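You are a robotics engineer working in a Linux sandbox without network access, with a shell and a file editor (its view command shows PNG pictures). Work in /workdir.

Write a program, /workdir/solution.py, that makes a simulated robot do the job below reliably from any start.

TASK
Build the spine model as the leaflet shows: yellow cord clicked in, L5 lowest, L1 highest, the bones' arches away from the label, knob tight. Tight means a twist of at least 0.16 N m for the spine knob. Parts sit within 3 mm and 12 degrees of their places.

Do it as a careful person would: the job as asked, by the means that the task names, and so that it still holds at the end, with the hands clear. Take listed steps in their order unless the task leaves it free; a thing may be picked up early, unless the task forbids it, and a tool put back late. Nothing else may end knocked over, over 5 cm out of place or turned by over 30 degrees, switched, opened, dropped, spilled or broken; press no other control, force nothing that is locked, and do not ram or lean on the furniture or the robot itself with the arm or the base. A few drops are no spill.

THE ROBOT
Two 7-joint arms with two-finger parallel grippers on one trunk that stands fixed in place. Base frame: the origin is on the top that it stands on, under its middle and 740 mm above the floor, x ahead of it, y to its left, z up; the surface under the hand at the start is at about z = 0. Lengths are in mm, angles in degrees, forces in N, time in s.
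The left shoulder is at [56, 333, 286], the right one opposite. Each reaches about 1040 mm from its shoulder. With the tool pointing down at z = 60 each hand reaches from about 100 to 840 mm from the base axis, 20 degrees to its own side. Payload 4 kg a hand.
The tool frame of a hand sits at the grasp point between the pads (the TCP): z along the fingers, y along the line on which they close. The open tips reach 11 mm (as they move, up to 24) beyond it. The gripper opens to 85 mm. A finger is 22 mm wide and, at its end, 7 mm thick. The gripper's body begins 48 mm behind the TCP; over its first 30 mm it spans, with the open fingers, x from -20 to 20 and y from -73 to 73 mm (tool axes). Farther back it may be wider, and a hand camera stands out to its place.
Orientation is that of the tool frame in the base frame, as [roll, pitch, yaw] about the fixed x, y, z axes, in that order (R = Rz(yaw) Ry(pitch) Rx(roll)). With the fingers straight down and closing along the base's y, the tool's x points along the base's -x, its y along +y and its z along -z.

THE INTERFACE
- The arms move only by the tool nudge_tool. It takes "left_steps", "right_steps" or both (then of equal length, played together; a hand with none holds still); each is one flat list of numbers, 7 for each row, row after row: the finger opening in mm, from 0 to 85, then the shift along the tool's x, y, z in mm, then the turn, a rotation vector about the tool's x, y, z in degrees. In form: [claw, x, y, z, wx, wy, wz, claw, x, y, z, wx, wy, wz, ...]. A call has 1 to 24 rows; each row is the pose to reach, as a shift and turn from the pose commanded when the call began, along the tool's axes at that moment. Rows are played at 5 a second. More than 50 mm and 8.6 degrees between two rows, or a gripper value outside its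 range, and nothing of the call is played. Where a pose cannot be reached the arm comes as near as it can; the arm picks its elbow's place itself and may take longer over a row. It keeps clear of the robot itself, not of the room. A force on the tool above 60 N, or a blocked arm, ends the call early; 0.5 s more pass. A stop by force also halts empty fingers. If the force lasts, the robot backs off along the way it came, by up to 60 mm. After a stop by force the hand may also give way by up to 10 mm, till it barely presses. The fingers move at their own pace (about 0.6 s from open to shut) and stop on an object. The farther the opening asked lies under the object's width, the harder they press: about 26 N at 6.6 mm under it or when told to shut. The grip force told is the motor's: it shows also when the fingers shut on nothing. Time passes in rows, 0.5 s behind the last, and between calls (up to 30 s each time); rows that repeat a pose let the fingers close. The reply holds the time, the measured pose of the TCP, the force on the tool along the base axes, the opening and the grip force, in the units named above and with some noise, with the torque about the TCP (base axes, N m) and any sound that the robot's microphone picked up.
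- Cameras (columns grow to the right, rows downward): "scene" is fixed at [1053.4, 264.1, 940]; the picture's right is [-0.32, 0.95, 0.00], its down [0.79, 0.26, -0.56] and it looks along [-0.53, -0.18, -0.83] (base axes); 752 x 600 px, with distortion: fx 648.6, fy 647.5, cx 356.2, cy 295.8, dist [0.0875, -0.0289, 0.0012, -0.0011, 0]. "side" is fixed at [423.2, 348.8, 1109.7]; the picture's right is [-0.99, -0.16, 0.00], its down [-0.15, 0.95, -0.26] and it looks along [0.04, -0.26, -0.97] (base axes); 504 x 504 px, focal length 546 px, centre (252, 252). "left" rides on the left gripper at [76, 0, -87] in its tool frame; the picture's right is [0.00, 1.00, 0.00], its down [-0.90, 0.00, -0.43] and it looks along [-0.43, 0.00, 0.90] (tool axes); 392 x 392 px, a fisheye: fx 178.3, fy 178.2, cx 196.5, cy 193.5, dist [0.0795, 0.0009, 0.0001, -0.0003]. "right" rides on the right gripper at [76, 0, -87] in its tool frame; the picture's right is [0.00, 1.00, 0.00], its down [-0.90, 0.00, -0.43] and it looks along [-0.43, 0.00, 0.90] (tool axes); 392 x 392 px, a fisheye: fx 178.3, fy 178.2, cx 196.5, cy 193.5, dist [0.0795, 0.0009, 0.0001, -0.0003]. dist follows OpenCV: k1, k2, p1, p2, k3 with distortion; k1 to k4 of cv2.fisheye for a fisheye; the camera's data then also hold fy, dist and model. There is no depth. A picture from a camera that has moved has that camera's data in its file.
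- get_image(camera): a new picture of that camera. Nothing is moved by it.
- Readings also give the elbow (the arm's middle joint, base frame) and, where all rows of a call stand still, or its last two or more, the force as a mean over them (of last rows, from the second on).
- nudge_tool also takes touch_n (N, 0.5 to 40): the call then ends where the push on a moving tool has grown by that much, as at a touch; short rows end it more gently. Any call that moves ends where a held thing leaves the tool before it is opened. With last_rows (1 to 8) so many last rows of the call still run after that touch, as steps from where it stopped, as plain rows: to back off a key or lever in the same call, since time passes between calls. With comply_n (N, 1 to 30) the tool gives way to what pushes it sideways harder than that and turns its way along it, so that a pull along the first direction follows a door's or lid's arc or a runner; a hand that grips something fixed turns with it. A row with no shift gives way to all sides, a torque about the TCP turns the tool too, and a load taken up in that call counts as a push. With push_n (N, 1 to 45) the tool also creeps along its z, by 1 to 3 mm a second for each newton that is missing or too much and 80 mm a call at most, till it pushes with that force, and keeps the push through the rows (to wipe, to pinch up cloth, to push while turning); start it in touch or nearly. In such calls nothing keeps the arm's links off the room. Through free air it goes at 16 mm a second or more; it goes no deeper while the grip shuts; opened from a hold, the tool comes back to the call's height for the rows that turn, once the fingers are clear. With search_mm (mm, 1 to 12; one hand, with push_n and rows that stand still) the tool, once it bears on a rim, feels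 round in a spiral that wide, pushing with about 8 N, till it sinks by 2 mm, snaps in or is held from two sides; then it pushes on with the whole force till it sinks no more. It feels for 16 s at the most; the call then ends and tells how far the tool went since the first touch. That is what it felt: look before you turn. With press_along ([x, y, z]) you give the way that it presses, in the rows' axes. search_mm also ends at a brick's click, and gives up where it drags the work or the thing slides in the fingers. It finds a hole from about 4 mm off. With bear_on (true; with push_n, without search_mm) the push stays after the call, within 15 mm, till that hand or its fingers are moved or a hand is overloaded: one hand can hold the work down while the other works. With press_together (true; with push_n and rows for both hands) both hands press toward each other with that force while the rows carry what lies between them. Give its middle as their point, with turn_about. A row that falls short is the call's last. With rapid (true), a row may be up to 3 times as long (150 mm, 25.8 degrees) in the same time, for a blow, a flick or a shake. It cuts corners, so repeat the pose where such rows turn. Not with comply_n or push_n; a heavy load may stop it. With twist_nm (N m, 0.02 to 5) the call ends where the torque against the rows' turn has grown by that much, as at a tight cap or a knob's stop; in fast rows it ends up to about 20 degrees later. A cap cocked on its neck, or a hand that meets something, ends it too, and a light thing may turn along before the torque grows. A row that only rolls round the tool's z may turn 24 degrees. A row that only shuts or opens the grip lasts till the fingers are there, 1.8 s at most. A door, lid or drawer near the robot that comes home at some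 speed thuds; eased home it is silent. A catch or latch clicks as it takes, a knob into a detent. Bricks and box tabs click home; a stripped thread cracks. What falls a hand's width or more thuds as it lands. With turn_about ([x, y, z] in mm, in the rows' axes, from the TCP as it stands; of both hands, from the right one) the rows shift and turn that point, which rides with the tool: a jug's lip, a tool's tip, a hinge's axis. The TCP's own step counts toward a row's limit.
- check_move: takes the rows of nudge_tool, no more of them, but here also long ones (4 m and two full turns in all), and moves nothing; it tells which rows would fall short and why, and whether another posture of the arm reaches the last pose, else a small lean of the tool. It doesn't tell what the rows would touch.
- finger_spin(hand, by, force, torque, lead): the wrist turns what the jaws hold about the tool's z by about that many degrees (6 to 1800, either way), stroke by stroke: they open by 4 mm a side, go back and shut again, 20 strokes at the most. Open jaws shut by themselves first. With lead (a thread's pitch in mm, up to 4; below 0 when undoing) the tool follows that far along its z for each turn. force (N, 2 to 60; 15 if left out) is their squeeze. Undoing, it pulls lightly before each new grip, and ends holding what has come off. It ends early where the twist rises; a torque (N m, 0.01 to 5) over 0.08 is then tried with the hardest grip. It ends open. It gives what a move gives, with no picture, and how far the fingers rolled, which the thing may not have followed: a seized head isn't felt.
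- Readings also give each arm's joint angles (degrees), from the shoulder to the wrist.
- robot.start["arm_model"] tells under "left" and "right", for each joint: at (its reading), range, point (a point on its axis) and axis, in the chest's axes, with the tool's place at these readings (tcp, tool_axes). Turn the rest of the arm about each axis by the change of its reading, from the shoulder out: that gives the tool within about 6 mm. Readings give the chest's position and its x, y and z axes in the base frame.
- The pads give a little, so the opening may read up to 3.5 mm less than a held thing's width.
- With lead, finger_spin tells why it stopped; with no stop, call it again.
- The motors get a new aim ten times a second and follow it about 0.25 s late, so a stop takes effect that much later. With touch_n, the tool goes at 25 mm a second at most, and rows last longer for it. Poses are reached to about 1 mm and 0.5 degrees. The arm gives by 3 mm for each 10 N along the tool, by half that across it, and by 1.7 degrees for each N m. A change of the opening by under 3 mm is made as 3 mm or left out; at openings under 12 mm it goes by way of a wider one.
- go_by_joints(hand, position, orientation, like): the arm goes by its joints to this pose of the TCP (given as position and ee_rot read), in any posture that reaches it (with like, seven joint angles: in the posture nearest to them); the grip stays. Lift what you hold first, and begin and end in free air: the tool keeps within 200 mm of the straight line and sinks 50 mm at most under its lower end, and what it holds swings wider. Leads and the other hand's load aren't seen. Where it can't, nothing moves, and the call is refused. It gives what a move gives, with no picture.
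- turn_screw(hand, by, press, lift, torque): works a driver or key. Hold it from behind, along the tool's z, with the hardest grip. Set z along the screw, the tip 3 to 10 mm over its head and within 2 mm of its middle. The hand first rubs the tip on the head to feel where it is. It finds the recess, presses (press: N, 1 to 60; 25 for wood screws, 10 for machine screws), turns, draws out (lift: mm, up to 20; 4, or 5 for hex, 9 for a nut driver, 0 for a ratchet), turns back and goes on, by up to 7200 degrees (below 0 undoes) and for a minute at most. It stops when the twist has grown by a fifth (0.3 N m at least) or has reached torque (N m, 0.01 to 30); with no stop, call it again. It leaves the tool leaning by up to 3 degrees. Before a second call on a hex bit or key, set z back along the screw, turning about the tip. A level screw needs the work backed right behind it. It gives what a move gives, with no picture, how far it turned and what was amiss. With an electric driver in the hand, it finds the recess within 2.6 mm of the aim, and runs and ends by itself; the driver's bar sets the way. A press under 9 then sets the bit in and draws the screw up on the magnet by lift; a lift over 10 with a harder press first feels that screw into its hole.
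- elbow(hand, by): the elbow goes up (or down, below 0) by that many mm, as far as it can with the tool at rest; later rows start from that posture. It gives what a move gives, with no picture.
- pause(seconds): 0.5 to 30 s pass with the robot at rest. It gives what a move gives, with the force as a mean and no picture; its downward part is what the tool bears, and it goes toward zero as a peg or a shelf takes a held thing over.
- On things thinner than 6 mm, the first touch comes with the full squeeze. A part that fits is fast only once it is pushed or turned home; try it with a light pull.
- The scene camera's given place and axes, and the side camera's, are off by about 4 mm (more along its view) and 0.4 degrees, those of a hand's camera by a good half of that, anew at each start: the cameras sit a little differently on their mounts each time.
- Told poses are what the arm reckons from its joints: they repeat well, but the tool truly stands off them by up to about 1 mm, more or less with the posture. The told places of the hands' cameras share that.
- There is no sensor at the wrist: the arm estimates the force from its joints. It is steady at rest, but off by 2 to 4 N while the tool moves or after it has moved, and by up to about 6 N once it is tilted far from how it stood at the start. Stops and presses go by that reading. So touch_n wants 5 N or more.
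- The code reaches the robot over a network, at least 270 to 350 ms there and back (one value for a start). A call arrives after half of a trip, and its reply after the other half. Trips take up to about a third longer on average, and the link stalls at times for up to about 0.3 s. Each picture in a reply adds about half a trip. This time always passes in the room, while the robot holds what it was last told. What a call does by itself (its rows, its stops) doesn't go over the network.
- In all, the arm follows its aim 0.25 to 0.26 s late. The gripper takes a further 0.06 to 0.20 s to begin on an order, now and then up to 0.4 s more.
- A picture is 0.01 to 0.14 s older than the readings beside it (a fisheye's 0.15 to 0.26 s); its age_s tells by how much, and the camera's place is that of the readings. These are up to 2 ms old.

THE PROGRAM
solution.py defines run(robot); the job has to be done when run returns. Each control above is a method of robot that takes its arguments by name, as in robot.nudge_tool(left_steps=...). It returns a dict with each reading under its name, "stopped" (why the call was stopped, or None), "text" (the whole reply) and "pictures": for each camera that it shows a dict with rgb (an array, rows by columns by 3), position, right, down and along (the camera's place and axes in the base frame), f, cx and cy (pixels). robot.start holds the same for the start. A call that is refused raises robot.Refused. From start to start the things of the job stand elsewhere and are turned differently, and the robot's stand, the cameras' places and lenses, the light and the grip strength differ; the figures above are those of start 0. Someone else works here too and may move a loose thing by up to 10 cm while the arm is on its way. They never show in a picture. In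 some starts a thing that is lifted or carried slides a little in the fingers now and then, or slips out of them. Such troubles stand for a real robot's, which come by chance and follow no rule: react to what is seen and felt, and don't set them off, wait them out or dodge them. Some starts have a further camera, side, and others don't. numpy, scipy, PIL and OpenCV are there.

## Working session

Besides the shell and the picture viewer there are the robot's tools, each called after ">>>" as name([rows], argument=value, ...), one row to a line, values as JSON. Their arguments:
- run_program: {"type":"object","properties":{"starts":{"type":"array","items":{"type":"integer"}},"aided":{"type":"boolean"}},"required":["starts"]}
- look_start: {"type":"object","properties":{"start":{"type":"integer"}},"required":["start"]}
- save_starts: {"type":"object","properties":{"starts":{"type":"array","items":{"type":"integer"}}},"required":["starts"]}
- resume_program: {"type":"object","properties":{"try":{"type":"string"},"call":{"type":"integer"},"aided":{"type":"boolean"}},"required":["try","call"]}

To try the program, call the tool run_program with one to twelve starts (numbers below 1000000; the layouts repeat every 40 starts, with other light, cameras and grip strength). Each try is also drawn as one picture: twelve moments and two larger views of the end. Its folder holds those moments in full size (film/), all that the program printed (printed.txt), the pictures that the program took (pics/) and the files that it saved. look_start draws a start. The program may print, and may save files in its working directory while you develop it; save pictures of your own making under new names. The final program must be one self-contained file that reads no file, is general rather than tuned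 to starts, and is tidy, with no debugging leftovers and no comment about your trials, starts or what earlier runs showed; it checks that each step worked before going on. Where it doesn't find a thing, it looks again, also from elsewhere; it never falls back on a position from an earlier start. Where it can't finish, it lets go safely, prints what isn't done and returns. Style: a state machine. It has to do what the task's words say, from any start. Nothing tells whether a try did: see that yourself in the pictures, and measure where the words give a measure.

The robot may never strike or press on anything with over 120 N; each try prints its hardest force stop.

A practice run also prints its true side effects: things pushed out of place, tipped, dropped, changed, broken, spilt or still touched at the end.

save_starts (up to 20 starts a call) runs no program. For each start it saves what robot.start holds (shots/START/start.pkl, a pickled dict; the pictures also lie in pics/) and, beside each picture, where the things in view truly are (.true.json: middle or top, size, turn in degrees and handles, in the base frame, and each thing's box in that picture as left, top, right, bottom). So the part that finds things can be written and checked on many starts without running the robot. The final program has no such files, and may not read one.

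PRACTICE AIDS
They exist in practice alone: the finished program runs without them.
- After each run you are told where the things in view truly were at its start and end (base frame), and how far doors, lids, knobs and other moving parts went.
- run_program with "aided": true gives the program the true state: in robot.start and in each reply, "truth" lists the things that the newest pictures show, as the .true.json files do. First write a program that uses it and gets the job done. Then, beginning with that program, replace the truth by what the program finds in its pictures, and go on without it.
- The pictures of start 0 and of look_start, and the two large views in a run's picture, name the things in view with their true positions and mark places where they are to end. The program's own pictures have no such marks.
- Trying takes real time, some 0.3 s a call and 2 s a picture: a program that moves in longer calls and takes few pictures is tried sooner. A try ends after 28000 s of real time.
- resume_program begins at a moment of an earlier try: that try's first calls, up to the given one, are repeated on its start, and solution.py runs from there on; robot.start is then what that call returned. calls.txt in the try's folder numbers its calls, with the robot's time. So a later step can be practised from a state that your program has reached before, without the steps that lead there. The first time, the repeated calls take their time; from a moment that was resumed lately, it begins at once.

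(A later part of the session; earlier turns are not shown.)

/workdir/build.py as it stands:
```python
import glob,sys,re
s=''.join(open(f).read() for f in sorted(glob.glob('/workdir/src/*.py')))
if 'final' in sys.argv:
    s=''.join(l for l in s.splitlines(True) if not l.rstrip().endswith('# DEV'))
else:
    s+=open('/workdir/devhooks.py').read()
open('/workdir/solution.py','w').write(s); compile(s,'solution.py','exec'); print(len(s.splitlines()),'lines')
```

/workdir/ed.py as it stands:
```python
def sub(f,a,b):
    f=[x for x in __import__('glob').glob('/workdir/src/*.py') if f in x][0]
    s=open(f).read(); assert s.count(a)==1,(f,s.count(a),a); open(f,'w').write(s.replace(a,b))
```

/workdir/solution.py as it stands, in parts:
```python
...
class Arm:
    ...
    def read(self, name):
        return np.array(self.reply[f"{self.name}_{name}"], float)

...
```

```bash
cd /workdir; grep -h "tips\|UNTWIST\|SETBACK\|SKIP\|short\|SLIP" runs/045_*/log.txt | cut -c1-200 | awk '{printf "%s | ", $0} END {print ""}' | fold -w 4000
```

```text
402 p44 tips L5 2.82 0.84 | 469 p48 UNTWIST left [456.6 295.2 305.0] [93.5 54.9 107.4 111.8 158.2 -54.8 -43.8] | 538 p58 tips L5 -3.54 1.00 | 713 p78 tips L4 3.27 0.81 | 742 p80   cannot 30 left hand would fall short: row 22, 23, 24 (row 22: joint 3, 4, 7 at its end (1 is at the shoulder); short by 63.0 mm and 0.0 degrees; another posture of the arm reaches the last p | 833 p90 UNTWIST right [438.6 217.0 305.0] [102.7 60.4 82.0 61.3 154.4 -68.1 -53.2] | 910 p100 tips L4 -4.57 1.00 | 1087 p120 tips L3 3.86 0.86 | 1166 p124   cannot 28 left hand would fall short: row 3, 4, 5, 6, 7, 8, 9, 10, 11, 12, 13, 14, 15, 16, 17, 18, 19, 20, 21 (row 3: joint 6 at its end (1 is at the shoulder); short by 2.0 mm and 8.0 deg | 1166 p124   cannot 14 left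 hand would fall short: row 4, 5, 6, 7, 8, 9, 10, 11, 12, 13 (row 4: joint 6 at its end (1 is at the shoulder); short by 8.0 mm and 10.0 degrees; another posture of the arm r | 1209 p132 tips L3 -3.33 1.00 | 1358 p150 tips L2 3.81 0.84 | 1415 p154   cannot 30 left hand would fall short: row 22, 23, 24 (row 22: the arm would meet the other arm; short by 48.0 mm and 0.0 degrees; another posture of the arm reaches the last pose) | 1566 p170 tips L2 -3.48 1.00 | 1651 p178   short left [638.1 180.7 72.3] 192.3 -49.0 [638.2 180.9 71.8] [23.9 45.5 2.90 121.4 -23.0 -35.9 4.30] [336.0 213.1 581.2] 0, 0.0, 1.0]] | 1651 p178 SLIP L1 [697.6 204.6 44.2] 0.00 | 1651 p178 SETBACK carry the L1 has slipped from the fingers  | 1779 p190   cannot 28 left hand would fall short: row 1, 2, 3, 4, 5, 6, 7, 8, 9, 10, 11, 12, 13, 14, 15, 16, 17, 18, 19, 20, 21, 22, 23, 24 (row 1: joint 6 at its end (1 is at the shoulder); short by  | 1779 p190   cannot 14 left hand would fall short: row 1, 2, 3, 4, 5, 6, 7, 8, 9, 10, 11, 12, 13, 14 (row 1: joint 6 at its end (1 is at the shoulder); short by 1.0 mm and 3.0 degrees; another posture  | 1819 p198 tips L1 0.88 0.81 | 1933 p212 tips L1 -2.82 1.00 | 366 p44 tips L5 3.13 0.77 | 493 p58 tips L5 -4.19 0.98 | 651 p77 tips L4 3.07 0.84 | 687 p79   cannot 32 left hand would fall short: row 2, 3, 4, 5, 6, 7, 8, 9, 10, 11, 12, 13, 14, 15, 16, 17, 18, 19, 20, 21, 22, 23, 24 (row 2: joint 4 at its end (1 is at the shoulder); short by 2.0 m | 687 p79   cannot 18 left hand would fall short: row 4, 5, 6, 7, 8, 9, 10, 11, 12, 13, 14, 15, 16, 17, 18 (row 4: joint 4 at its end (1 is at the shoulder); short by 2.0 mm and 8.0 degrees; another pos | 735 p87 tips L4 -4.50 1.00 | 910 p107 tips L3 3.55 0.90 | 1036 p121 tips L3 -3.35 1.00 | 1161 p131   cannot 28 left hand would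 fall short: row 1, 2, 3, 4, 5, 6, 7, 8, 9, 10, 11, 12, 13, 14, 15, 16, 17, 18, 19, 20, 21, 22, 23, 24 (row 1: joint 6 at its end (1 is at the shoulder); short by  | 1161 p131   cannot 14 left hand would fall short: row 2, 3, 4, 5, 6, 7, 8, 9, 10, 11, 12, 13, 14 (row 2: joint 6 at its end (1 is at the shoulder); short by 4.0 mm and 8.0 degrees; another posture of  | 1207 p139 tips L2 1.02 0.88 | 1301 p151 tips L2 -1.98 1.00 | 1425 p161   cannot 32 left hand would fall short: row 2, 3, 4, 5, 6, 7, 8, 9, 10, 11, 12, 13, 14, 15, 16, 17, 18, 19, 20, 21, 22, 23, 24 (row 2: joint 4 at its end (1 is at the shoulder); short by 3.0 | 1425 p161   cannot 18 left hand would fall short: row 4, 5, 6, 7, 8, 9, 10, 11, 12, 13, 14, 15, 16, 17, 18 (row 4: joint 4 at its end (1 is at the shoulder); short by 2.0 mm and 9.0 degrees; another p | 1467 p169 tips L1 2.68 0.86 | 1563 p181 tips L1 -3.22 1.00 | 242 p26   cannot 32 left hand would fall short: row 1, 2, 3, 4, 5, 6, 7, 8, 9, 10, 11, 12, 13, 14, 15, 16, 17, 18, 19, 20, 21, 22, 23, 24 (row 1: joint 4 at its end (1 is at the shoulder); short by 1. | 242 p26   cannot 18 left hand would fall short: row 3, 4, 5, 6, 7, 8, 9, 10, 11, 12, 13, 14, 15, 16, 17, 18 (row 3: joint 4 at its end (1 is at the shoulder); short by 4.0 mm and 10.0 degrees; another | 282 p34 tips L5 1.61 0.93 | 323 p36   cannot 32 left hand would fall short: row 2, 3, 4, 5, 6, 7, 8, 9, 10, 11, 12, 13, 14, 15, 16, 17, 18, 19, 20,
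 21, 22, 23, 24 (row 2: joint 4 at its end (1 is at the shoulder); short by 4.0 m | 323 p36   cannot 18 left hand would fall short: row 3, 4, 5, 6, 7, 8, 9, 10, 11, 12, 13, 14, 15, 16, 17, 18 (row 3: joint 4 at its end (1 is at the shoulder); short by 3.0 mm and 8.0 degrees; another  | 367 p44 tips L5 -1.99 0.93 | 393 p46 tips L5 -3.91 1.00 | 556 p64 tips L4 3.04 0.84 | 652 p76 tips L4 -4.35 1.00 | 791 p94 tips L3 3.65 0.88 | 857 p98   cannot 32 left hand would fall short: row 6, 7, 8, 9, 10, 11, 12, 13, 14, 15, 16, 17, 18 (row 6: joint 6 at its end (1 is at the shoulder); short by 4.0 mm and 12.0 degrees; another posture  | 857 p98   cannot 18 left hand would fall short: row 8, 9, 10, 11, 12, 13, 14, 15, 16 (row 8: joint 6 at its end (1 is at the shoulder); short by 4.0 mm and 6.0 degrees; another posture of the arm reac | 904 p106 tips L3 -3.14 1.00 | 1077 p122   cannot 28 left hand would fall short: row 1, 2, 3, 4, 5, 6, 7, 8, 9, 10, 11, 12, 13, 14, 15, 16, 17, 18, 19, 20, 21, 22, 23, 24 (row 1: joint 6 at its end (1 is at the shoulder); short by  | 1077 p122   cannot 14 left hand would fall short: row 2, 3, 4, 5, 6, 7, 8, 9, 10, 11, 12, 13, 14 (row 2: joint 6 at its end (1 is at the shoulder); short by 3.0 mm and 4.0 degrees; another posture of  | 1118 p130 tips L2 0.64 0.71 | 1209 p142 tips L2 -2.21 1.00 | 1217 p142   short left [637.1 197.8 71.5] 96.3 0.00 [637.3 197.9 71.7] [14.2 51.0 2.40 71.6 -1.90 57.4 84.9] [378.0 255.0 551.1] 0, 0.0, 1.0]] | 1217 p142 SLIP L2 [637.3 197.8 45.4] 22.1 | 1217 p142 SETBACK pick the L2 has slipped from the fingers  | 1269 p152 tips L2 -2.40 1.00 | 1392 p162   cannot 32 left hand would fall short: row 2, 3, 4, 5, 6, 7, 8, 9, 10, 11, 12, 13, 14, 15, 16, 17, 18, 19, 20, 21, 22, 23, 24 (row 2: joint 4 at its end (1 is at the shoulder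); short by 4.0 | 1392 p162   cannot 18 left hand would fall short: row 3, 4, 5, 6, 7, 8, 9, 10, 11, 12, 13, 14, 15, 16, 17, 18 (row 3: joint 4 at its end (1 is at the shoulder); short by 1.0 mm and 5.0 degrees; anothe | 1435 p170 tips L1 1.11 0.76 | 1523 p182 tips L1 -2.39 1.00 | 1531 p182   short left [617.4 -65.1 72.0] 50.0 0.00 [616.3 -65.3 72.2] [32.4 65.1 -9.80 40.9 9.20 74.6 126.5] [385.1 131.0 464.1] 0, 0.0, 1.0]] | 1531 p182 SLIP L1 [616.6 -65.2 45.2] 32.9 | 1531 p182 SETBACK pick the L1 has slipped from the fingers  | 1588 p192 tips L1 -3.05 1.00 | 1630 p196   short left [302.0 -94.2 71.1] 102.8 -25.0 [235.3 -68.2 70.8] [31.6 41.4 -25.2 108.8 -15.1 35.0 104.9] [297.9 191.0 603.0] 0, 0.0, 1.0]] | 1630 p196 SLIP disc [233.2 -69.6 44.6] 8.10 | 1630 p196 SETBACK carry the disc has slipped from the fingers  | 295 p28   cannot 28 left hand would fall short: row 1, 2, 3, 4, 5, 6, 7, 8, 9, 10, 11, 12, 13, 14, 15, 16, 17, 18, 19, 20, 21, 22, 23, 24 (row 1: joint 6 at its end (1 is at the shoulder); short by 3. | 295 p28   cannot 14 left hand would fall short: row 1, 2, 3, 4, 5, 6, 7, 8, 9, 10, 11, 12, 13, 14 (row 1: joint 6 at its end (1 is at the shoulder); short by 1.0 mm and 3.0 degrees; another posture of | 338 p36 tips L5 3.03 0.88 | 408 p40   cannot 35 left hand would fall short: row 7, 8, 9, 10, 11, 12, 13, 14, 15, 16, 17, 18, 19 (row 7: joint 6 at its end (1 is at the shoulder); short by 3.0 mm and 9.0 degrees; another posture  | 408 p40   cannot 21 left hand would fall short: row 10, 11, 12, 13, 14, 15, 16, 17, 18, 19, 20 (row 10: joint 6 at its end (1 is at the shoulder); short by 2.0 mm and 7.0 degrees; another posture of t | 453 p48 tips L5 -3.74 1.00 | 668 p70 tips L4 3.16 0.86 | 798 p84 tips L4 -4.15 0.98 | 971 p96 UNTWIST left [559.5 207.5 305.0] [-171.8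 -46.9 -137.8 61.1 -60.2 116.2 -44.9] | 973 p96   short left [559.5 207.5 380.0] 261.7 45.6 [557.7 205.8 349.9] [-175.2 -43.4 -144.9 55.9 -57.5 117.6 -51.9] [350.0 288.9 588.9] 0, 0.0, 1.0]] | 1038 p106 tips L3 1.66 0.86 | 1128 p118 tips L3 -3.07 1.00 | 1315 p138 tips L2 3.54 0.86 | 1355 p140   cannot 32 left hand would fall short: row 3, 4, 5, 6, 7, 8, 9, 10, 11, 12, 13, 14, 15, 16, 17, 18, 19, 2
0, 21, 22, 23, 24 (row 3: joint 4, 6 at its end (1 is at the shoulder); short by 3.0 | 1355 p140   cannot 18 left hand would fall short: row 5, 6, 7, 8, 9, 10, 11, 12, 13, 14, 15, 16, 17, 18 (row 5: joint 4 at its end (1 is at the shoulder); short by 2.0 mm and 9.0 degrees; another post | 1398 p148 tips L2 -2.87 1.00 | 1652 p176 tips L1 3.55 0.86 | 1691 p178   cannot 32 left hand would fall short: row 2, 3, 4, 5, 6, 7, 8, 9, 10, 11, 12, 13, 14, 15, 16, 17, 18, 19, 20, 21, 22, 23, 24 (row 2: joint 4 at its end (1 is at the shoulder); short by 1.0 | 1691 p178   cannot 18 left hand would fall short: row 4, 5, 6, 7, 8, 9, 10, 11, 12, 13, 14, 15, 16, 17, 18 (row 4: joint 4 at its end (1 is at the shoulder); short by 1.0 mm and 3.0 degrees; another p | 1734 p186 tips L1 -1.81 1.00 | 1766 p188   cannot 43 right hand would fall short: row 21, 22, 23, 24 (row 21: the arm would meet the other arm; short by 27.0 mm and 0.0 degrees; no clear posture reaches the last pose from here; it  | 
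```

View /workdir/runs/045_start50480/film.png

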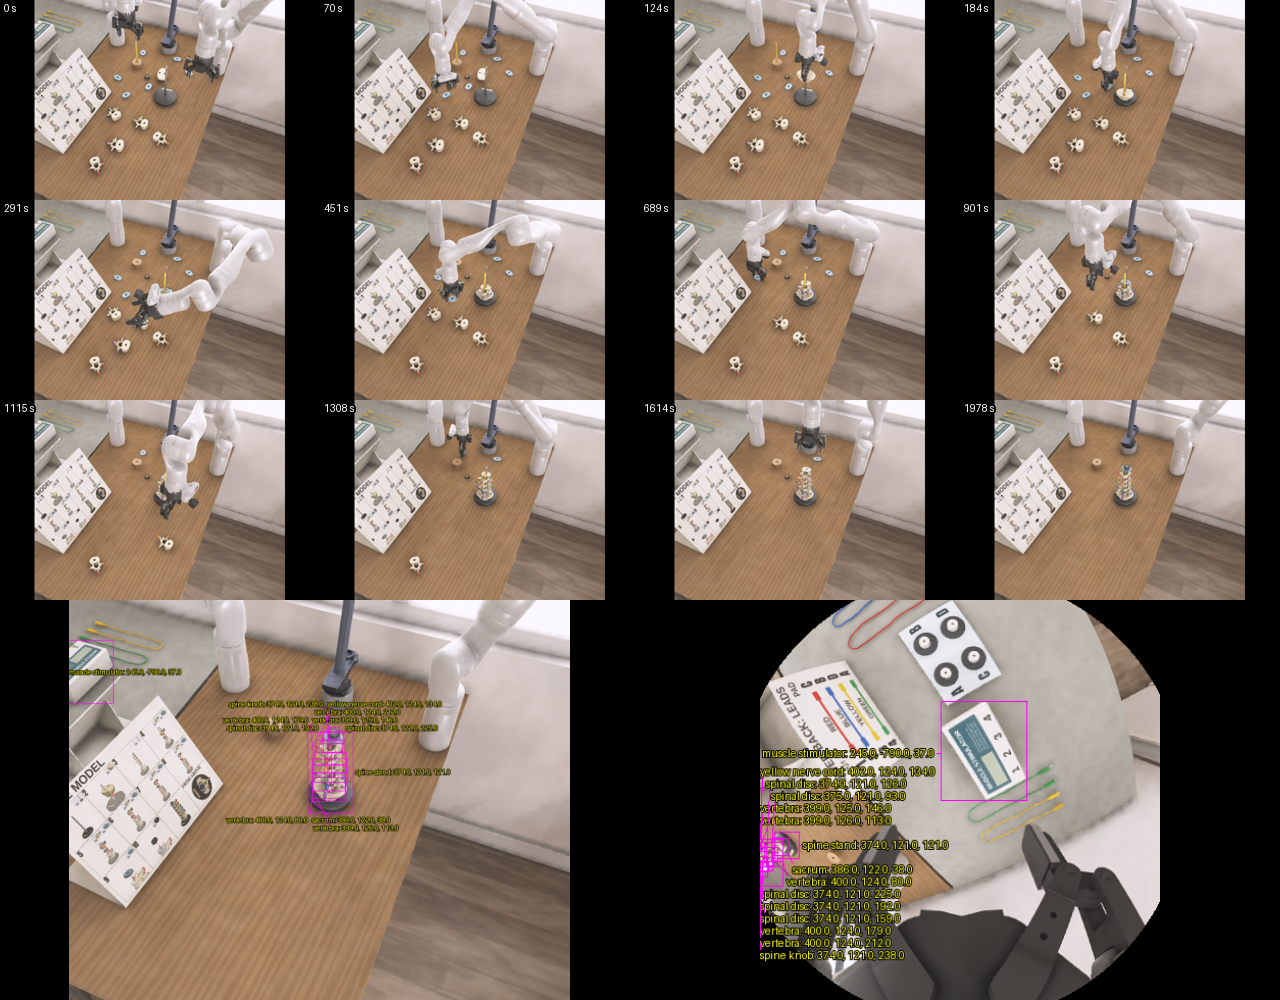

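```bash
cd /workdir; python - <<'EOF'
from ed import sub
sub('find','better > 0.5','better > 0.3')
EOF
cp -r src src_bak8; python build.py final; grep -n "DEV\|note(" solution.py; awk 'length>120' solution.py | wc -l; python - <<'EOF'
import ast,re,collections
s=open('/workdir/solution.py').read(); t=ast.parse(s)
words=collections.Counter(re.findall(r'[A-Za-z_]\w*',s))
names=set()
for n in ast.walk(t):
    if isinstance(n,(ast.FunctionDef,ast.ClassDef)): names.add(n.name)
    elif isinstance(n,ast.Name) and isinstance(n.ctx,ast.Store): names.add(n.id)
    elif isinstance(n,ast.Attribute) and isinstance(n.ctx,ast.Store): names.add(n.attr)
    elif isinstance(n,ast.alias): names.add((n.asname or n.name))
print([n for n in names if words[n]<2])
print([ (x, x%40) for x in (11209,35810,71051,88892,123453,161614,246815,352016,487217,613218,759019,926420)])
EOF
cp solution.py final_046.py
```

```text
1924 lines
0
['turn_over', 'approach', 'choose', 'give_up', 'calibrate', 'survey', '__call__', 'finish', 'recover', 'plug_in', 'tighten', 'put_on_knob']
[(11209, 9), (35810, 10), (71051, 11), (88892, 12), (123453, 13), (161614, 14), (246815, 15), (352016, 16), (487217, 17), (613218, 18), (759019, 19), (926420, 20)]
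```

>>> run_program(starts=[11209,35810,71051,88892,123453,161614,246815,352016,487217,613218,759019,926420])

```text
start 11209: the program ran to its end; ended at 1151 s after 441 calls; force stops 0; side effects: none; picture: runs/046_start11209/film.png
truly, at the start (base frame, mm): spine stand middle [239.0, 213.0, 121.0], turned 22.0 degrees; sacrum middle [515.0, -51.0, 18.0], turned 3.0 degrees; spinal disc middle [398.0, 87.0, 5.0], turned 81.0 degrees; vertebra middle [796.0, 201.0, 15.0], turned -59.0 degrees; spinal disc middle [443.0, 175.0, 5.0], turned -153.0 degrees; vertebra middle [761.0, -10.0, 15.0], turned -162.0 degrees; spinal disc middle [228.0, -223.0, 5.0], turned 70.0 degrees; vertebra middle [499.0, 60.0, 15.0], turned 63.0 degrees; spinal disc middle [661.0, 117.0, 5.0], turned -4.0 degrees; vertebra middle [629.0, -99.0, 15.0], turned 172.0 degrees; spinal disc middle [422.0, -111.0, 5.0], turned 124.0 degrees; vertebra middle [903.0, 57.0, 15.0], turned -169.0 degrees; spinal disc middle [225.0, -9.0, 5.0], turned -103.0 degrees; yellow nerve cord middle [305.0, 49.0, 96.0], turned -72.0 degrees; spine knob middle [252.0, -71.0, 8.0], turned 13.0 degrees; leaflet middle [651.0, -267.0, 133.0], turned 179.0 degrees
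truly, at the end (base frame, mm): spine stand middle [240.0, 213.0, 121.0], turned 23.0 degrees; sacrum middle [235.0, 223.0, 38.0], turned 22.0 degrees; spinal disc middle [240.0, 213.0, 61.0], turned 22.0 degrees; vertebra middle [232.0, 237.0, 80.0], turned 19.0 degrees; spinal disc middle [240.0, 213.0, 93.0], turned -153.0 degrees; vertebra middle [228.0, 235.0, 113.0], turned 28.0 degrees; spinal disc middle [240.0, 213.0, 225.0], turned 23.0 degrees; vertebra middle [228.0, 236.0, 146.0], turned 26.0 degrees; spinal disc middle [240.0, 213.0, 192.0], turned 23.0 degrees; vertebra middle [230.0, 237.0, 179.0], turned 22.0 degrees; spinal disc middle [240.0, 213.0, 159.0], turned 18.0 degrees; vertebra middle [230.0, 237.0, 212.0], turned 21.0 degrees; spinal disc middle [240.0, 213.0, 126.0], turned -159.0 degrees; yellow nerve cord middle [229.0, 239.0, 134.0], turned -138.0 degrees; spine knob middle [240.0, 213.0, 238.0], turned -97.0 degrees; muscle stimulator middle [295.0, -790.0, 37.0], turned 0.0 degrees
The spine model is built.

start 35810: the program ran to its end; ended at 1129 s after 447 calls; force stops 0; side effects: none; picture: runs/046_start35810/film.png
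truly, at the start (base frame, mm): spine stand middle [440.0, 30.0, 121.0], turned 180.0 degrees; sacrum middle [374.0, -105.0, 18.0], turned 110.0 degrees; spinal disc middle [234.0, 178.0, 5.0], turned 53.0 degrees; vertebra middle [499.0, 170.0, 15.0], turned 78.0 degrees; spinal disc middle [216.0, -18.0, 5.0], turned -176.0 degrees; vertebra middle [584.0, 41.0, 15.0], turned -12.0 degrees; spinal disc middle [328.0, 8.0, 5.0], turned 29.0 degrees; vertebra middle [660.0, 217.0, 15.0], turned 121.0 degrees; spinal disc middle [67.0, 88.0, 5.0], turned 136.0 degrees; vertebra middle [572.0, -82.0, 15.0], turned -89.0 degrees; spinal disc middle [282.0, -114.0, 5.0], turned -129.0 degrees; vertebra middle [772.0, -120.0, 15.0], turned -103.0 degrees; spinal disc middle [322.0, 117.0, 5.0], turned 49.0 degrees; yellow nerve cord middle [139.0, -36.0, 96.0], turned -70.0 degrees; spine knob middle [244.0, 89.0, 8.0], turned -91.0 degrees; cord block middle [139.0, -36.0, 16.0], turned -160.0 degrees
truly, at the end (base frame, mm): spine stand middle [440.0, 30.0, 121.0], turned 180.0 degrees; sacrum middle [440.0, 19.0, 38.0], turned 180.0 degrees; spinal disc middle [440.0, 30.0, 126.0], turned -180.0 degrees; vertebra middle [440.0, 5.0, 80.0], turned -179.0 degrees; spinal disc middle [440.0, 30.0, 159.0], turned 2.0 degrees; vertebra middle [437.0, 5.0, 113.0], turned 174.0 degrees; spinal disc middle [440.0, 30.0, 225.0], turned 180.0 degrees; vertebra middle [440.0, 4.0, 146.0], turned -180.0 degrees; spinal disc middle [440.0, 30.0, 192.0], turned 180.0 degrees; vertebra middle [440.0, 4.0, 179.0], turned 180.0 degrees; spinal disc middle [440.0, 30.0, 93.0], turned 0.0 degrees; vertebra middle [440.0, 4.0, 212.0], turned -180.0 degrees; spinal disc middle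 [440.0, 30.0, 61.0], turned 180.0 degrees; yellow nerve cord middle [440.0, 2.0, 134.0], turned 21.0 degrees; spine knob middle [440.0, 30.0, 238.0], turned 52.0 degrees; muscle stimulator middle [245.0, -790.0, 37.0], turned 0.0 degrees
Setback in carry: the L4 has slipped from the fingers.
Setback in carry: the disc has slipped from the fingers.
Setback in carry: the L2 has slipped from the fingers.
The spine model is built.

start 71051: the program ran to its end; ended at 1123 s after 456 calls; force stops 0; side effects: none; picture: runs/046_start71051/film.png
truly, at the start (base frame, mm): spine stand middle [443.0, 164.0, 121.0], turned 139.0 degrees; sacrum middle [308.0, -205.0, 18.0], turned -94.0 degrees; spinal disc middle [308.0, 203.0, 5.0], turned -43.0 degrees; vertebra middle [873.0, 131.0, 15.0], turned -22.0 degrees; spinal disc middle [343.0, 15.0, 5.0], turned -173.0 degrees; vertebra middle [612.0, 218.0, 15.0], turned -82.0 degrees; spinal disc middle [182.0, 217.0, 5.0], turned 10.0 degrees; vertebra middle [518.0, -5.0, 15.0], turned 54.0 degrees; spinal disc middle [307.0, -99.0, 5.0], turned -144.0 degrees; vertebra middle [683.0, -36.0, 15.0], turned 30.0 degrees; spinal disc middle [175.0, 71.0, 5.0], turned 63.0 degrees; vertebra middle [816.0, -41.0, 15.0], turned -12.0 degrees; spinal disc middle [303.0, 129.0, 5.0], turned -163.0 degrees; yellow nerve cord middle [218.0, -58.0, 96.0], turned -85.0 degrees; spine knob middle [119.0, -71.0, 8.0], turned -13.0 degrees; leaflet middle [663.0, -253.0, 133.0], turned 172.0 degrees
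truly, at the end (base frame, mm): spine stand middle [444.0, 164.0, 121.0], turned 139.0 degrees; sacrum middle [437.0, 155.0, 38.0], turned 144.0 degrees; spinal disc middle [443.0, 164.0, 61.0], turned -41.0 degrees; vertebra middle [428.0, 145.0, 80.0], turned 142.0 degrees; spinal disc middle [444.0, 164.0, 93.0], turned -46.0 degrees; vertebra middle [426.0, 146.0, 113.0], turned 135.0 degrees; spinal disc middle [444.0, 164.0, 192.0], turned -40.0 degrees; vertebra middle [426.0, 146.0, 146.0], turned 136.0 degrees; spinal disc middle [444.0, 164.0, 225.0], turned -41.0 degrees; vertebra middle [428.0, 144.0, 179.0], turned 140.0 degrees; spinal disc middle [444.0, 164.0, 159.0], turned 139.0 degrees; vertebra middle [427.0, 145.0, 212.0], turned 139.0 degrees; spinal disc middle [444.0, 164.0, 126.0], turned 141.0 degrees; yellow nerve cord middle [427.0, 141.0, 134.0], turned -37.0 degrees; spine knob middle [444.0, 164.0, 238.0], turned 82.0 degrees; muscle stimulator middle [245.0, -790.0, 37.0], turned 0.0 degrees
Setback in carry: the disc has slipped from the fingers.
The spine model is built.

start 88892: the program ran to its end; ended at 527 s after 221 calls; force stops 0; side effects: none; picture: runs/046_start88892/film.png
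truly, at the start (base frame, mm): spine stand middle [391.0, 104.0, 121.0], turned 93.0 degrees; sacrum middle [136.0, 239.0, 18.0], turned 84.0 degrees; spinal disc middle [278.0, 165.0, 5.0], turned 151.0 degrees; vertebra middle [318.0, -117.0, 15.0], turned -9.0 degrees; spinal disc middle [406.0, -49.0, 5.0], turned 81.0 degrees; vertebra middle [676.0, 161.0, 15.0], turned -33.0 degrees; spinal disc middle [142.0, -167.0, 5.0], turned 106.0 degrees; vertebra middle [530.0, 35.0, 15.0], turned -72.0 degrees; spinal disc middle [152.0, 103.0, 5.0], turned -110.0 degrees; vertebra middle [515.0, -101.0, 15.0], turned 171.0 degrees; spinal disc middle [285.0, -207.0, 5.0], turned -176.0 degrees; vertebra middle [680.0, 32.0, 15.0], turned 100.0 degrees; spinal disc middle [269.0, 86.0, 5.0], turned 38.0 degrees; yellow nerve cord middle [181.0, 7.0, 96.0], turned -118.0 degrees; spine knob middle [105.0, -26.0, 8.0], turned -6.0 degrees; leaflet middle [621.0, -303.0, 133.0], turned -179.0 degrees
truly, at the end (base frame, mm): spine stand middle [391.0, 104.0, 121.0], turned 93.0 degrees; sacrum middle [518.0, 301.0, 27.0], turned 45.0 degrees; spinal disc middle [278.0, 165.0, 5.0], turned 151.0 degrees; vertebra middle [318.0, -117.0, 15.0], turned -9.0 degrees; spinal disc middle [406.0, -49.0, 5.0], turned 81.0 degrees; vertebra middle [676.0, 161.0, 15.0], turned -33.0 degrees; spinal disc middle [142.0, -167.0, 5.0], turned 106.0 degrees; vertebra middle [530.0, 35.0, 15.0], turned -72.0 degrees; spinal disc middle [152.0, 103.0, 5.0], turned -110.0 degrees; vertebra middle [515.0, -101.0, 15.0], turned 171.0 degrees; spinal disc middle [285.0, -207.0, 5.0], turned -176.0 degrees; vertebra middle [680.0, 32.0, 15.0], turned 100.0 degrees; spinal disc middle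 [269.0, 86.0, 5.0], turned 38.0 degrees; yellow nerve cord middle [181.0, 7.0, 96.0], turned -118.0 degrees; spine knob middle [105.0, -26.0, 8.0], turned -6.0 degrees; muscle stimulator middle [195.0, -790.0, 37.0], turned 0.0 degrees
Setback in carry: the sacrum has slipped from the fingers.
Setback in check: the sacrum is not in its place.
Setback in approach: the sacrum is not where it was.
Setback in choose: the sacrum is out of reach.
Setback in choose: the sacrum is out of reach.
Setback in choose: the sacrum is out of reach.
Setback in choose: the sacrum is out of reach.
Setback in choose: the sacrum is out of reach.
Setback in choose: the sacrum is out of reach.
Not done: sacrum, cord, disc, L5, disc, L4, disc, L3, disc, L2, disc, L1, disc, knob.

start 123453: the program ran to its end; ended at 965 s after 380 calls; force stops 0; side effects: none; picture: runs/046_start123453/film.png
truly, at the start (base frame, mm): spine stand middle [472.0, 34.0, 121.0], turned 177.0 degrees; sacrum middle [325.0, -55.0, 18.0], turned 176.0 degrees; spinal disc middle [254.0, 161.0, 5.0], turned 83.0 degrees; vertebra middle [709.0, 146.0, 15.0], turned -163.0 degrees; spinal disc middle [321.0, 27.0, 5.0], turned 91.0 degrees; vertebra middle [749.0, -59.0, 15.0], turned -153.0 degrees; spinal disc middle [325.0, -150.0, 5.0], turned -155.0 degrees; vertebra middle [529.0, 214.0, 15.0], turned -25.0 degrees; spinal disc middle [159.0, 141.0, 5.0], turned -129.0 degrees; vertebra middle [626.0, -22.0, 15.0], turned 169.0 degrees; spinal disc middle [508.0, -162.0, 5.0], turned -94.0 degrees; vertebra middle [885.0, 56.0, 15.0], turned -179.0 degrees; spinal disc middle [364.0, 161.0, 5.0], turned -7.0 degrees; yellow nerve cord middle [226.0, -87.0, 96.0], turned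 -118.0 degrees; spine knob middle [256.0, 89.0, 8.0], turned -1.0 degrees; leaflet middle [819.0, -246.0, 133.0], turned -175.0 degrees
truly, at the end (base frame, mm): spine stand middle [472.0, 34.0, 121.0], turned 177.0 degrees; sacrum middle [472.0, 23.0, 38.0], turned 179.0 degrees; spinal disc middle [472.0, 34.0, 192.0], turned 176.0 degrees; vertebra middle [471.0, 9.0, 80.0], turned 177.0 degrees; spinal disc middle [472.0, 34.0, 61.0], turned -179.0 degrees; vertebra middle [471.0, 8.0, 113.0], turned 176.0 degrees; spinal disc middle [472.0, 34.0, 159.0], turned -5.0 degrees; vertebra middle [470.0, 9.0, 146.0], turned 175.0 degrees; spinal disc middle [472.0, 34.0, 225.0], turned -2.0 degrees; vertebra middle [471.0, 8.0, 179.0], turned 177.0 degrees; spinal disc middle [472.0, 33.0, 126.0], turned 177.0 degrees; vertebra middle [471.0, 8.0, 212.0], turned 177.0 degrees; spinal disc middle [472.0, 34.0, 93.0], turned 173.0 degrees; yellow nerve cord middle [472.0, 6.0, 134.0], turned -30.0 degrees; spine knob middle [472.0, 34.0, 238.0], turned -143.0 degrees; muscle stimulator middle [295.0, -790.0, 37.0], turned 0.0 degrees
The spine model is built.

start 161614: the program ran to its end; ended at 1077 s after 423 calls; force stops 0; side effects: none; picture: runs/046_start161614/film.png
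truly, at the start (base frame, mm): spine stand middle [418.0, 12.0, 121.0], turned 177.0 degrees; sacrum middle [305.0, -123.0, 18.0], turned -124.0 degrees; spinal disc middle [224.0, 203.0, 5.0], turned 52.0 degrees; vertebra middle [492.0, 278.0, 15.0], turned 1.0 degrees; spinal disc middle [391.0, 215.0, 5.0], turned 148.0 degrees; vertebra middle [716.0, 74.0, 15.0], turned 179.0 degrees; spinal disc middle [220.0, -162.0, 5.0], turned 86.0 degrees; vertebra middle [562.0, 117.0, 15.0], turned 161.0 degrees; spinal disc middle [418.0, -192.0, 5.0], turned -155.0 degrees; vertebra middle [609.0, -44.0, 15.0], turned 153.0 degrees; spinal disc middle [392.0, 110.0, 5.0], turned 1.0 degrees; vertebra middle [755.0, -53.0, 15.0], turned -54.0 degrees; spinal disc middle [104.0, 5.0, 5.0], turned 108.0 degrees; yellow nerve cord middle [244.0, 51.0, 96.0], turned -83.0 degrees; spine knob middle [313.0, 153.0, 8.0], turned 136.0 degrees; cord block middle [244.0, 51.0, 16.0], turned -173.0 degrees
truly, at the end (base frame, mm): spine stand middle [418.0, 12.0, 121.0], turned 177.0 degrees; sacrum middle [418.0, 1.0, 38.0], turned 176.0 degrees; spinal disc middle [419.0, 12.0, 159.0], turned 176.0 degrees; vertebra middle [416.0, -13.0, 80.0], turned 175.0 degrees; spinal disc middle [418.0, 12.0, 93.0], turned -179.0 degrees; vertebra middle [417.0, -13.0, 113.0], turned 175.0 degrees; spinal disc middle [419.0, 12.0, 126.0], turned 179.0 degrees; vertebra middle [417.0, -13.0, 146.0], turned 176.0 degrees; spinal disc middle [418.0, 12.0, 225.0], turned -3.0 degrees; vertebra middle [417.0, -14.0, 179.0], turned 176.0 degrees; spinal disc middle [419.0, 12.0, 61.0], turned -4.0 degrees; vertebra middle [418.0, -14.0, 212.0], turned 177.0 degrees; spinal disc middle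 [419.0, 12.0, 192.0], turned 179.0 degrees; yellow nerve cord middle [417.0, -16.0, 134.0], turned 5.0 degrees; spine knob middle [418.0, 12.0, 238.0], turned -85.0 degrees; muscle stimulator middle [245.0, -790.0, 37.0], turned 0.0 degrees
Setback in pick: the grip on the disc is 0.0 mm wide.
The spine model is built.

start 246815: the program ran to its end; ended at 1025 s after 396 calls; force stops 0; side effects: none; picture: runs/046_start246815/film.png
truly, at the start (base frame, mm): spine stand middle [437.0, 22.0, 121.0], turned 176.0 degrees; sacrum middle [247.0, 264.0, 18.0], turned -172.0 degrees; spinal disc middle [443.0, 181.0, 5.0], turned -104.0 degrees; vertebra middle [733.0, 78.0, 15.0], turned 83.0 degrees; spinal disc middle [190.0, 82.0, 5.0], turned 126.0 degrees; vertebra middle [742.0, -50.0, 15.0], turned -132.0 degrees; spinal disc middle [474.0, -93.0, 5.0], turned 37.0 degrees; vertebra middle [607.0, 104.0, 15.0], turned 173.0 degrees; spinal disc middle [241.0, -192.0, 5.0], turned 26.0 degrees; vertebra middle [597.0, -39.0, 15.0], turned -68.0 degrees; spinal disc middle [302.0, 144.0, 5.0], turned 172.0 degrees; vertebra middle [875.0, 115.0, 15.0], turned -81.0 degrees; spinal disc middle [319.0, -60.0, 5.0], turned 87.0 degrees; yellow nerve cord middle [164.0, -39.0, 96.0], turned -115.0 degrees; spine knob middle [240.0, 12.0, 8.0], turned -49.0 degrees; leaflet middle [699.0, -283.0, 133.0], turned -179.0 degrees
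truly, at the end (base frame, mm): spine stand middle [436.0, 22.0, 121.0], turned 175.0 degrees; sacrum middle [436.0, 11.0, 38.0], turned 176.0 degrees; spinal disc middle [436.0, 23.0, 126.0], turned -5.0 degrees; vertebra middle [434.0, -3.0, 80.0], turned 175.0 degrees; spinal disc middle [436.0, 23.0, 192.0], turned 176.0 degrees; vertebra middle [434.0, -2.0, 113.0], turned 175.0 degrees; spinal disc middle [436.0, 22.0, 61.0], turned 170.0 degrees; vertebra middle [434.0, -2.0, 146.0], turned 175.0 degrees; spinal disc middle [436.0, 23.0, 225.0], turned 176.0 degrees; vertebra middle [434.0, -3.0, 179.0], turned 175.0 degrees; spinal disc middle [436.0, 22.0, 159.0], turned -2.0 degrees; vertebra middle [434.0, -3.0, 212.0], turned 175.0 degrees; spinal disc middle [436.0, 23.0, 93.0], turned -5.0 degrees; yellow nerve cord middle [435.0, -6.0, 134.0], turned -29.0 degrees; spine knob middle [436.0, 22.0, 238.0], turned 66.0 degrees; muscle stimulator middle [245.0, -790.0, 37.0], turned 0.0 degrees
The spine model is built.

start 352016: the program ran to its end; ended at 1024 s after 411 calls; force stops 0; side effects: none; picture: runs/046_start352016/film.png
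truly, at the start (base frame, mm): spine stand middle [427.0, 0.0, 121.0], turned 179.0 degrees; sacrum middle [87.0, 213.0, 18.0], turned 177.0 degrees; spinal disc middle [172.0, 193.0, 5.0], turned -78.0 degrees; vertebra middle [519.0, 200.0, 15.0], turned 36.0 degrees; spinal disc middle [107.0, -114.0, 5.0], turned -97.0 degrees; vertebra middle [619.0, -88.0, 15.0], turned 151.0 degrees; spinal disc middle [289.0, -174.0, 5.0], turned 139.0 degrees; vertebra middle [683.0, 177.0, 15.0], turned -14.0 degrees; spinal disc middle [304.0, 45.0, 5.0], turned 77.0 degrees; vertebra middle [588.0, 55.0, 15.0], turned -3.0 degrees; spinal disc middle [407.0, -173.0, 5.0], turned 48.0 degrees; vertebra middle [880.0, 19.0, 15.0], turned -163.0 degrees; spinal disc middle [396.0, 153.0, 5.0], turned -56.0 degrees; yellow nerve cord middle [201.0, -172.0, 96.0], turned -59.0 degrees; spine knob middle [122.0, 7.0, 8.0], turned -81.0 degrees; cord block middle [201.0, -172.0, 16.0], turned -149.0 degrees
truly, at the end (base frame, mm): spine stand middle [427.0, 0.0, 121.0], turned 179.0 degrees; sacrum middle [426.0, -11.0, 38.0], turned 179.0 degrees; spinal disc middle [426.0, 0.0, 225.0], turned -1.0 degrees; vertebra middle [427.0, -25.0, 80.0], turned -179.0 degrees; spinal disc middle [426.0, 0.0, 192.0], turned 0.0 degrees; vertebra middle [427.0, -25.0, 113.0], turned -179.0 degrees; spinal disc middle [426.0, 0.0, 159.0], turned -2.0 degrees; vertebra middle [427.0, -26.0, 146.0], turned -178.0 degrees; spinal disc middle [426.0, 0.0, 61.0], turned 179.0 degrees; vertebra middle [426.0, -26.0, 179.0], turned 179.0 degrees; spinal disc middle [427.0, -1.0, 126.0], turned -179.0 degrees; vertebra middle [426.0, -26.0, 212.0], turned 180.0 degrees; spinal disc middle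 [427.0, 0.0, 93.0], turned -3.0 degrees; yellow nerve cord middle [426.0, -28.0, 134.0], turned 28.0 degrees; spine knob middle [427.0, 0.0, 238.0], turned -45.0 degrees; muscle stimulator middle [245.0, -790.0, 37.0], turned 0.0 degrees
Setback in carry: the disc has slipped from the fingers.
The spine model is built.

start 487217: the program ran to its end; ended at 1103 s after 430 calls; force stops 0; side effects: none; picture: runs/046_start487217/film.png
truly, at the start (base frame, mm): spine stand middle [394.0, 31.0, 121.0], turned -179.0 degrees; sacrum middle [364.0, -240.0, 18.0], turned -145.0 degrees; spinal disc middle [451.0, -138.0, 5.0], turned 49.0 degrees; vertebra middle [702.0, 53.0, 15.0], turned -44.0 degrees; spinal disc middle [116.0, 205.0, 5.0], turned 162.0 degrees; vertebra middle [722.0, -100.0, 15.0], turned 109.0 degrees; spinal disc middle [217.0, 77.0, 5.0], turned 2.0 degrees; vertebra middle [448.0, 198.0, 15.0], turned 9.0 degrees; spinal disc middle [569.0, 7.0, 5.0], turned 43.0 degrees; vertebra middle [574.0, 151.0, 15.0], turned 4.0 degrees; spinal disc middle [384.0, -118.0, 5.0], turned -81.0 degrees; vertebra middle [782.0, 193.0, 15.0], turned 20.0 degrees; spinal disc middle [138.0, 20.0, 5.0], turned -41.0 degrees; yellow nerve cord middle [264.0, -114.0, 96.0], turned -75.0 degrees; spine knob middle [105.0, -119.0, 8.0], turned 45.0 degrees; cord block middle [264.0, -114.0, 16.0], turned -165.0 degrees
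truly, at the end (base frame, mm): spine stand middle [394.0, 31.0, 121.0], turned -179.0 degrees; sacrum middle [394.0, 20.0, 38.0], turned 179.0 degrees; spinal disc middle [394.0, 31.0, 126.0], turned -179.0 degrees; vertebra middle [395.0, 7.0, 80.0], turned -177.0 degrees; spinal disc middle [394.0, 31.0, 225.0], turned 1.0 degrees; vertebra middle [395.0, 6.0, 113.0], turned -177.0 degrees; spinal disc middle [394.0, 31.0, 159.0], turned 1.0 degrees; vertebra middle [394.0, 6.0, 146.0], turned 179.0 degrees; spinal disc middle [394.0, 31.0, 93.0], turned -177.0 degrees; vertebra middle [394.0, 5.0, 179.0], turned -179.0 degrees; spinal disc middle [394.0, 31.0, 61.0], turned 3.0 degrees; vertebra middle [394.0, 5.0, 212.0], turned 179.0 degrees; spinal disc middle [394.0, 31.0, 192.0], turned -1.0 degrees; yellow nerve cord middle [394.0, 3.0, 134.0], turned 16.0 degrees; spine knob middle [394.0, 31.0, 238.0], turned -176.0 degrees; muscle stimulator middle [245.0, -790.0, 37.0], turned 0.0 degrees
Setback in carry: the disc has slipped from the fingers.
The spine model is built.

start 613218: the program ran to its end; ended at 1327 s after 512 calls; force stops 0; side effects: none; picture: runs/046_start613218/film.png
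truly, at the start (base frame, mm): spine stand middle [455.0, 11.0, 121.0], turned -161.0 degrees; sacrum middle [469.0, 237.0, 18.0], turned -95.0 degrees; spinal disc middle [288.0, -26.0, 5.0], turned 139.0 degrees; vertebra middle [859.0, 242.0, 15.0], turned -81.0 degrees; spinal disc middle [170.0, 53.0, 5.0], turned -71.0 degrees; vertebra middle [800.0, -5.0, 15.0], turned -8.0 degrees; spinal disc middle [261.0, 174.0, 5.0], turned -39.0 degrees; vertebra middle [636.0, 218.0, 15.0], turned 12.0 degrees; spinal disc middle [580.0, 96.0, 5.0], turned -146.0 degrees; vertebra middle [612.0, -59.0, 15.0], turned -54.0 degrees; spinal disc middle [402.0, 197.0, 5.0], turned 83.0 degrees; vertebra middle [946.0, 10.0, 15.0], turned 56.0 degrees; spinal disc middle [254.0, 75.0, 5.0], turned 167.0 degrees; yellow nerve cord middle [253.0, -113.0, 96.0], turned -99.0 degrees; spine knob middle [334.0, -139.0, 8.0], turned 4.0 degrees; cord block middle [253.0, -113.0, 16.0], turned 171.0 degrees
truly, at the end (base frame, mm): spine stand middle [455.0, 11.0, 121.0], turned -160.0 degrees; sacrum middle [460.0, 1.0, 38.0], turned -158.0 degrees; spinal disc middle [455.0, 11.0, 93.0], turned -158.0 degrees; vertebra middle [461.0, -13.0, 80.0], turned -166.0 degrees; spinal disc middle [455.0, 12.0, 225.0], turned 21.0 degrees; vertebra middle [462.0, -13.0, 113.0], turned -165.0 degrees; spinal disc middle [455.0, 12.0, 192.0], turned 20.0 degrees; vertebra middle [464.0, -13.0, 146.0], turned -160.0 degrees; spinal disc middle [455.0, 11.0, 61.0], turned 19.0 degrees; vertebra middle [464.0, -12.0, 179.0], turned -161.0 degrees; spinal disc middle [456.0, 11.0, 126.0], turned -159.0 degrees; vertebra middle [464.0, -13.0, 212.0], turned -160.0 degrees; spinal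 disc middle [455.0, 12.0, 159.0], turned -161.0 degrees; yellow nerve cord middle [466.0, -14.0, 134.0], turned 11.0 degrees; spine knob middle [455.0, 11.0, 238.0], turned 146.0 degrees; muscle stimulator middle [295.0, -790.0, 37.0], turned 0.0 degrees
Setback in pick: the sacrum has slipped from the fingers.
Setback in carry: the sacrum has slipped from the fingers.
Setback in carry: the disc has slipped from the fingers.
Setback in carry: the L1 has slipped from the fingers.
The spine model is built.

start 759019: the program ran to its end; ended at 1155 s after 462 calls; force stops 0; side effects: none; picture: runs/046_start759019/film.png
truly, at the start (base frame, mm): spine stand middle [442.0, 39.0, 121.0], turned 175.0 degrees; sacrum middle [274.0, 180.0, 18.0], turned 77.0 degrees; spinal disc middle [545.0, 209.0, 5.0], turned -23.0 degrees; vertebra middle [712.0, 155.0, 15.0], turned 154.0 degrees; spinal disc middle [292.0, 43.0, 5.0], turned -6.0 degrees; vertebra middle [682.0, -11.0, 15.0], turned -3.0 degrees; spinal disc middle [92.0, 6.0, 5.0], turned -62.0 degrees; vertebra middle [570.0, 32.0, 15.0], turned -179.0 degrees; spinal disc middle [382.0, -193.0, 5.0], turned 100.0 degrees; vertebra middle [503.0, -92.0, 15.0], turned 174.0 degrees; spinal disc middle [199.0, -185.0, 5.0], turned -82.0 degrees; vertebra middle [909.0, 87.0, 15.0], turned 115.0 degrees; spinal disc middle [439.0, 208.0, 5.0], turned 67.0 degrees; yellow nerve cord middle [145.0, -82.0, 96.0], turned -94.0 degrees; spine knob middle [173.0, 2.0, 8.0], turned 72.0 degrees; leaflet middle [729.0, -279.0, 133.0], turned 176.0 degrees
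truly, at the end (base frame, mm): spine stand middle [442.0, 39.0, 121.0], turned 175.0 degrees; sacrum middle [442.0, 29.0, 38.0], turned 177.0 degrees; spinal disc middle [442.0, 40.0, 159.0], turned -5.0 degrees; vertebra middle [441.0, 15.0, 80.0], turned 177.0 degrees; spinal disc middle [442.0, 39.0, 61.0], turned 177.0 degrees; vertebra middle [440.0, 14.0, 113.0], turned 176.0 degrees; spinal disc middle [442.0, 40.0, 225.0], turned -5.0 degrees; vertebra middle [440.0, 14.0, 146.0], turned 175.0 degrees; spinal disc middle [442.0, 39.0, 126.0], turned 174.0 degrees; vertebra middle [440.0, 14.0, 179.0], turned 175.0 degrees; spinal disc middle [442.0, 40.0, 192.0], turned -5.0 degrees; vertebra middle [440.0, 13.0, 212.0], turned 175.0 degrees; spinal disc middle [442.0, 40.0, 93.0], turned 172.0 degrees; yellow nerve cord middle [441.0, 12.0, 134.0], turned -12.0 degrees; spine knob middle [442.0, 39.0, 238.0], turned -179.0 degrees; muscle stimulator middle [245.0, -790.0, 37.0], turned 0.0 degrees
Setback in carry: the disc has slipped from the fingers.
Setback in carry: the L2 has slipped from the fingers.
Setback in approach: the left arm did not get where it was sent.
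The spine model is built.

start 926420: the program ran to its end; ended at 961 s after 374 calls; force stops 0; side effects: none; picture: runs/046_start926420/film.png
truly, at the start (base frame, mm): spine stand middle [579.0, 5.0, 121.0], turned -11.0 degrees; sacrum middle [280.0, -27.0, 18.0], turned -169.0 degrees; spinal disc middle [222.0, 292.0, 5.0], turned -110.0 degrees; vertebra middle [535.0, 283.0, 15.0], turned 36.0 degrees; spinal disc middle [59.0, 83.0, 5.0], turned 79.0 degrees; vertebra middle [677.0, 187.0, 15.0], turned -5.0 degrees; spinal disc middle [176.0, 195.0, 5.0], turned -93.0 degrees; vertebra middle [284.0, 95.0, 15.0], turned -7.0 degrees; spinal disc middle [419.0, 194.0, 5.0], turned -122.0 degrees; vertebra middle [422.0, -68.0, 15.0], turned -5.0 degrees; spinal disc middle [438.0, 41.0, 5.0], turned -44.0 degrees; vertebra middle [818.0, -48.0, 15.0], turned -16.0 degrees; spinal disc middle [289.0, 215.0, 5.0], turned -79.0 degrees; yellow nerve cord middle [177.0, -23.0, 96.0], turned -106.0 degrees; spine knob middle [275.0, -194.0, 8.0], turned -39.0 degrees; cord block middle [177.0, -23.0, 16.0], turned 164.0 degrees
truly, at the end (base frame, mm): spine stand middle [579.0, 5.0, 121.0], turned -11.0 degrees; sacrum middle [582.0, 15.0, 38.0], turned -11.0 degrees; spinal disc middle [579.0, 5.0, 192.0], turned 170.0 degrees; vertebra middle [585.0, 29.0, 80.0], turned -13.0 degrees; spinal disc middle [579.0, 5.0, 225.0], turned -11.0 degrees; vertebra middle [583.0, 29.0, 113.0], turned -10.0 degrees; spinal disc middle [579.0, 5.0, 159.0], turned 169.0 degrees; vertebra middle [584.0, 29.0, 146.0], turned -11.0 degrees; spinal disc middle [579.0, 5.0, 93.0], turned 168.0 degrees; vertebra middle [584.0, 30.0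, 179.0], turned -11.0 degrees; spinal disc middle [580.0, 5.0, 61.0], turned 167.0 degrees; vertebra middle [584.0, 31.0, 212.0], turned -11.0 degrees; spinal disc middle [579.0, 5.0, 126.0], turned 167.0 degrees; yellow nerve cord middle [585.0, 32.0, 134.0], turned 153.0 degrees; spine knob middle [579.0, 5.0, 238.0], turned 83.0 degrees; muscle stimulator middle [245.0, -790.0, 37.0], turned 0.0 degrees
The spine model is built.
```

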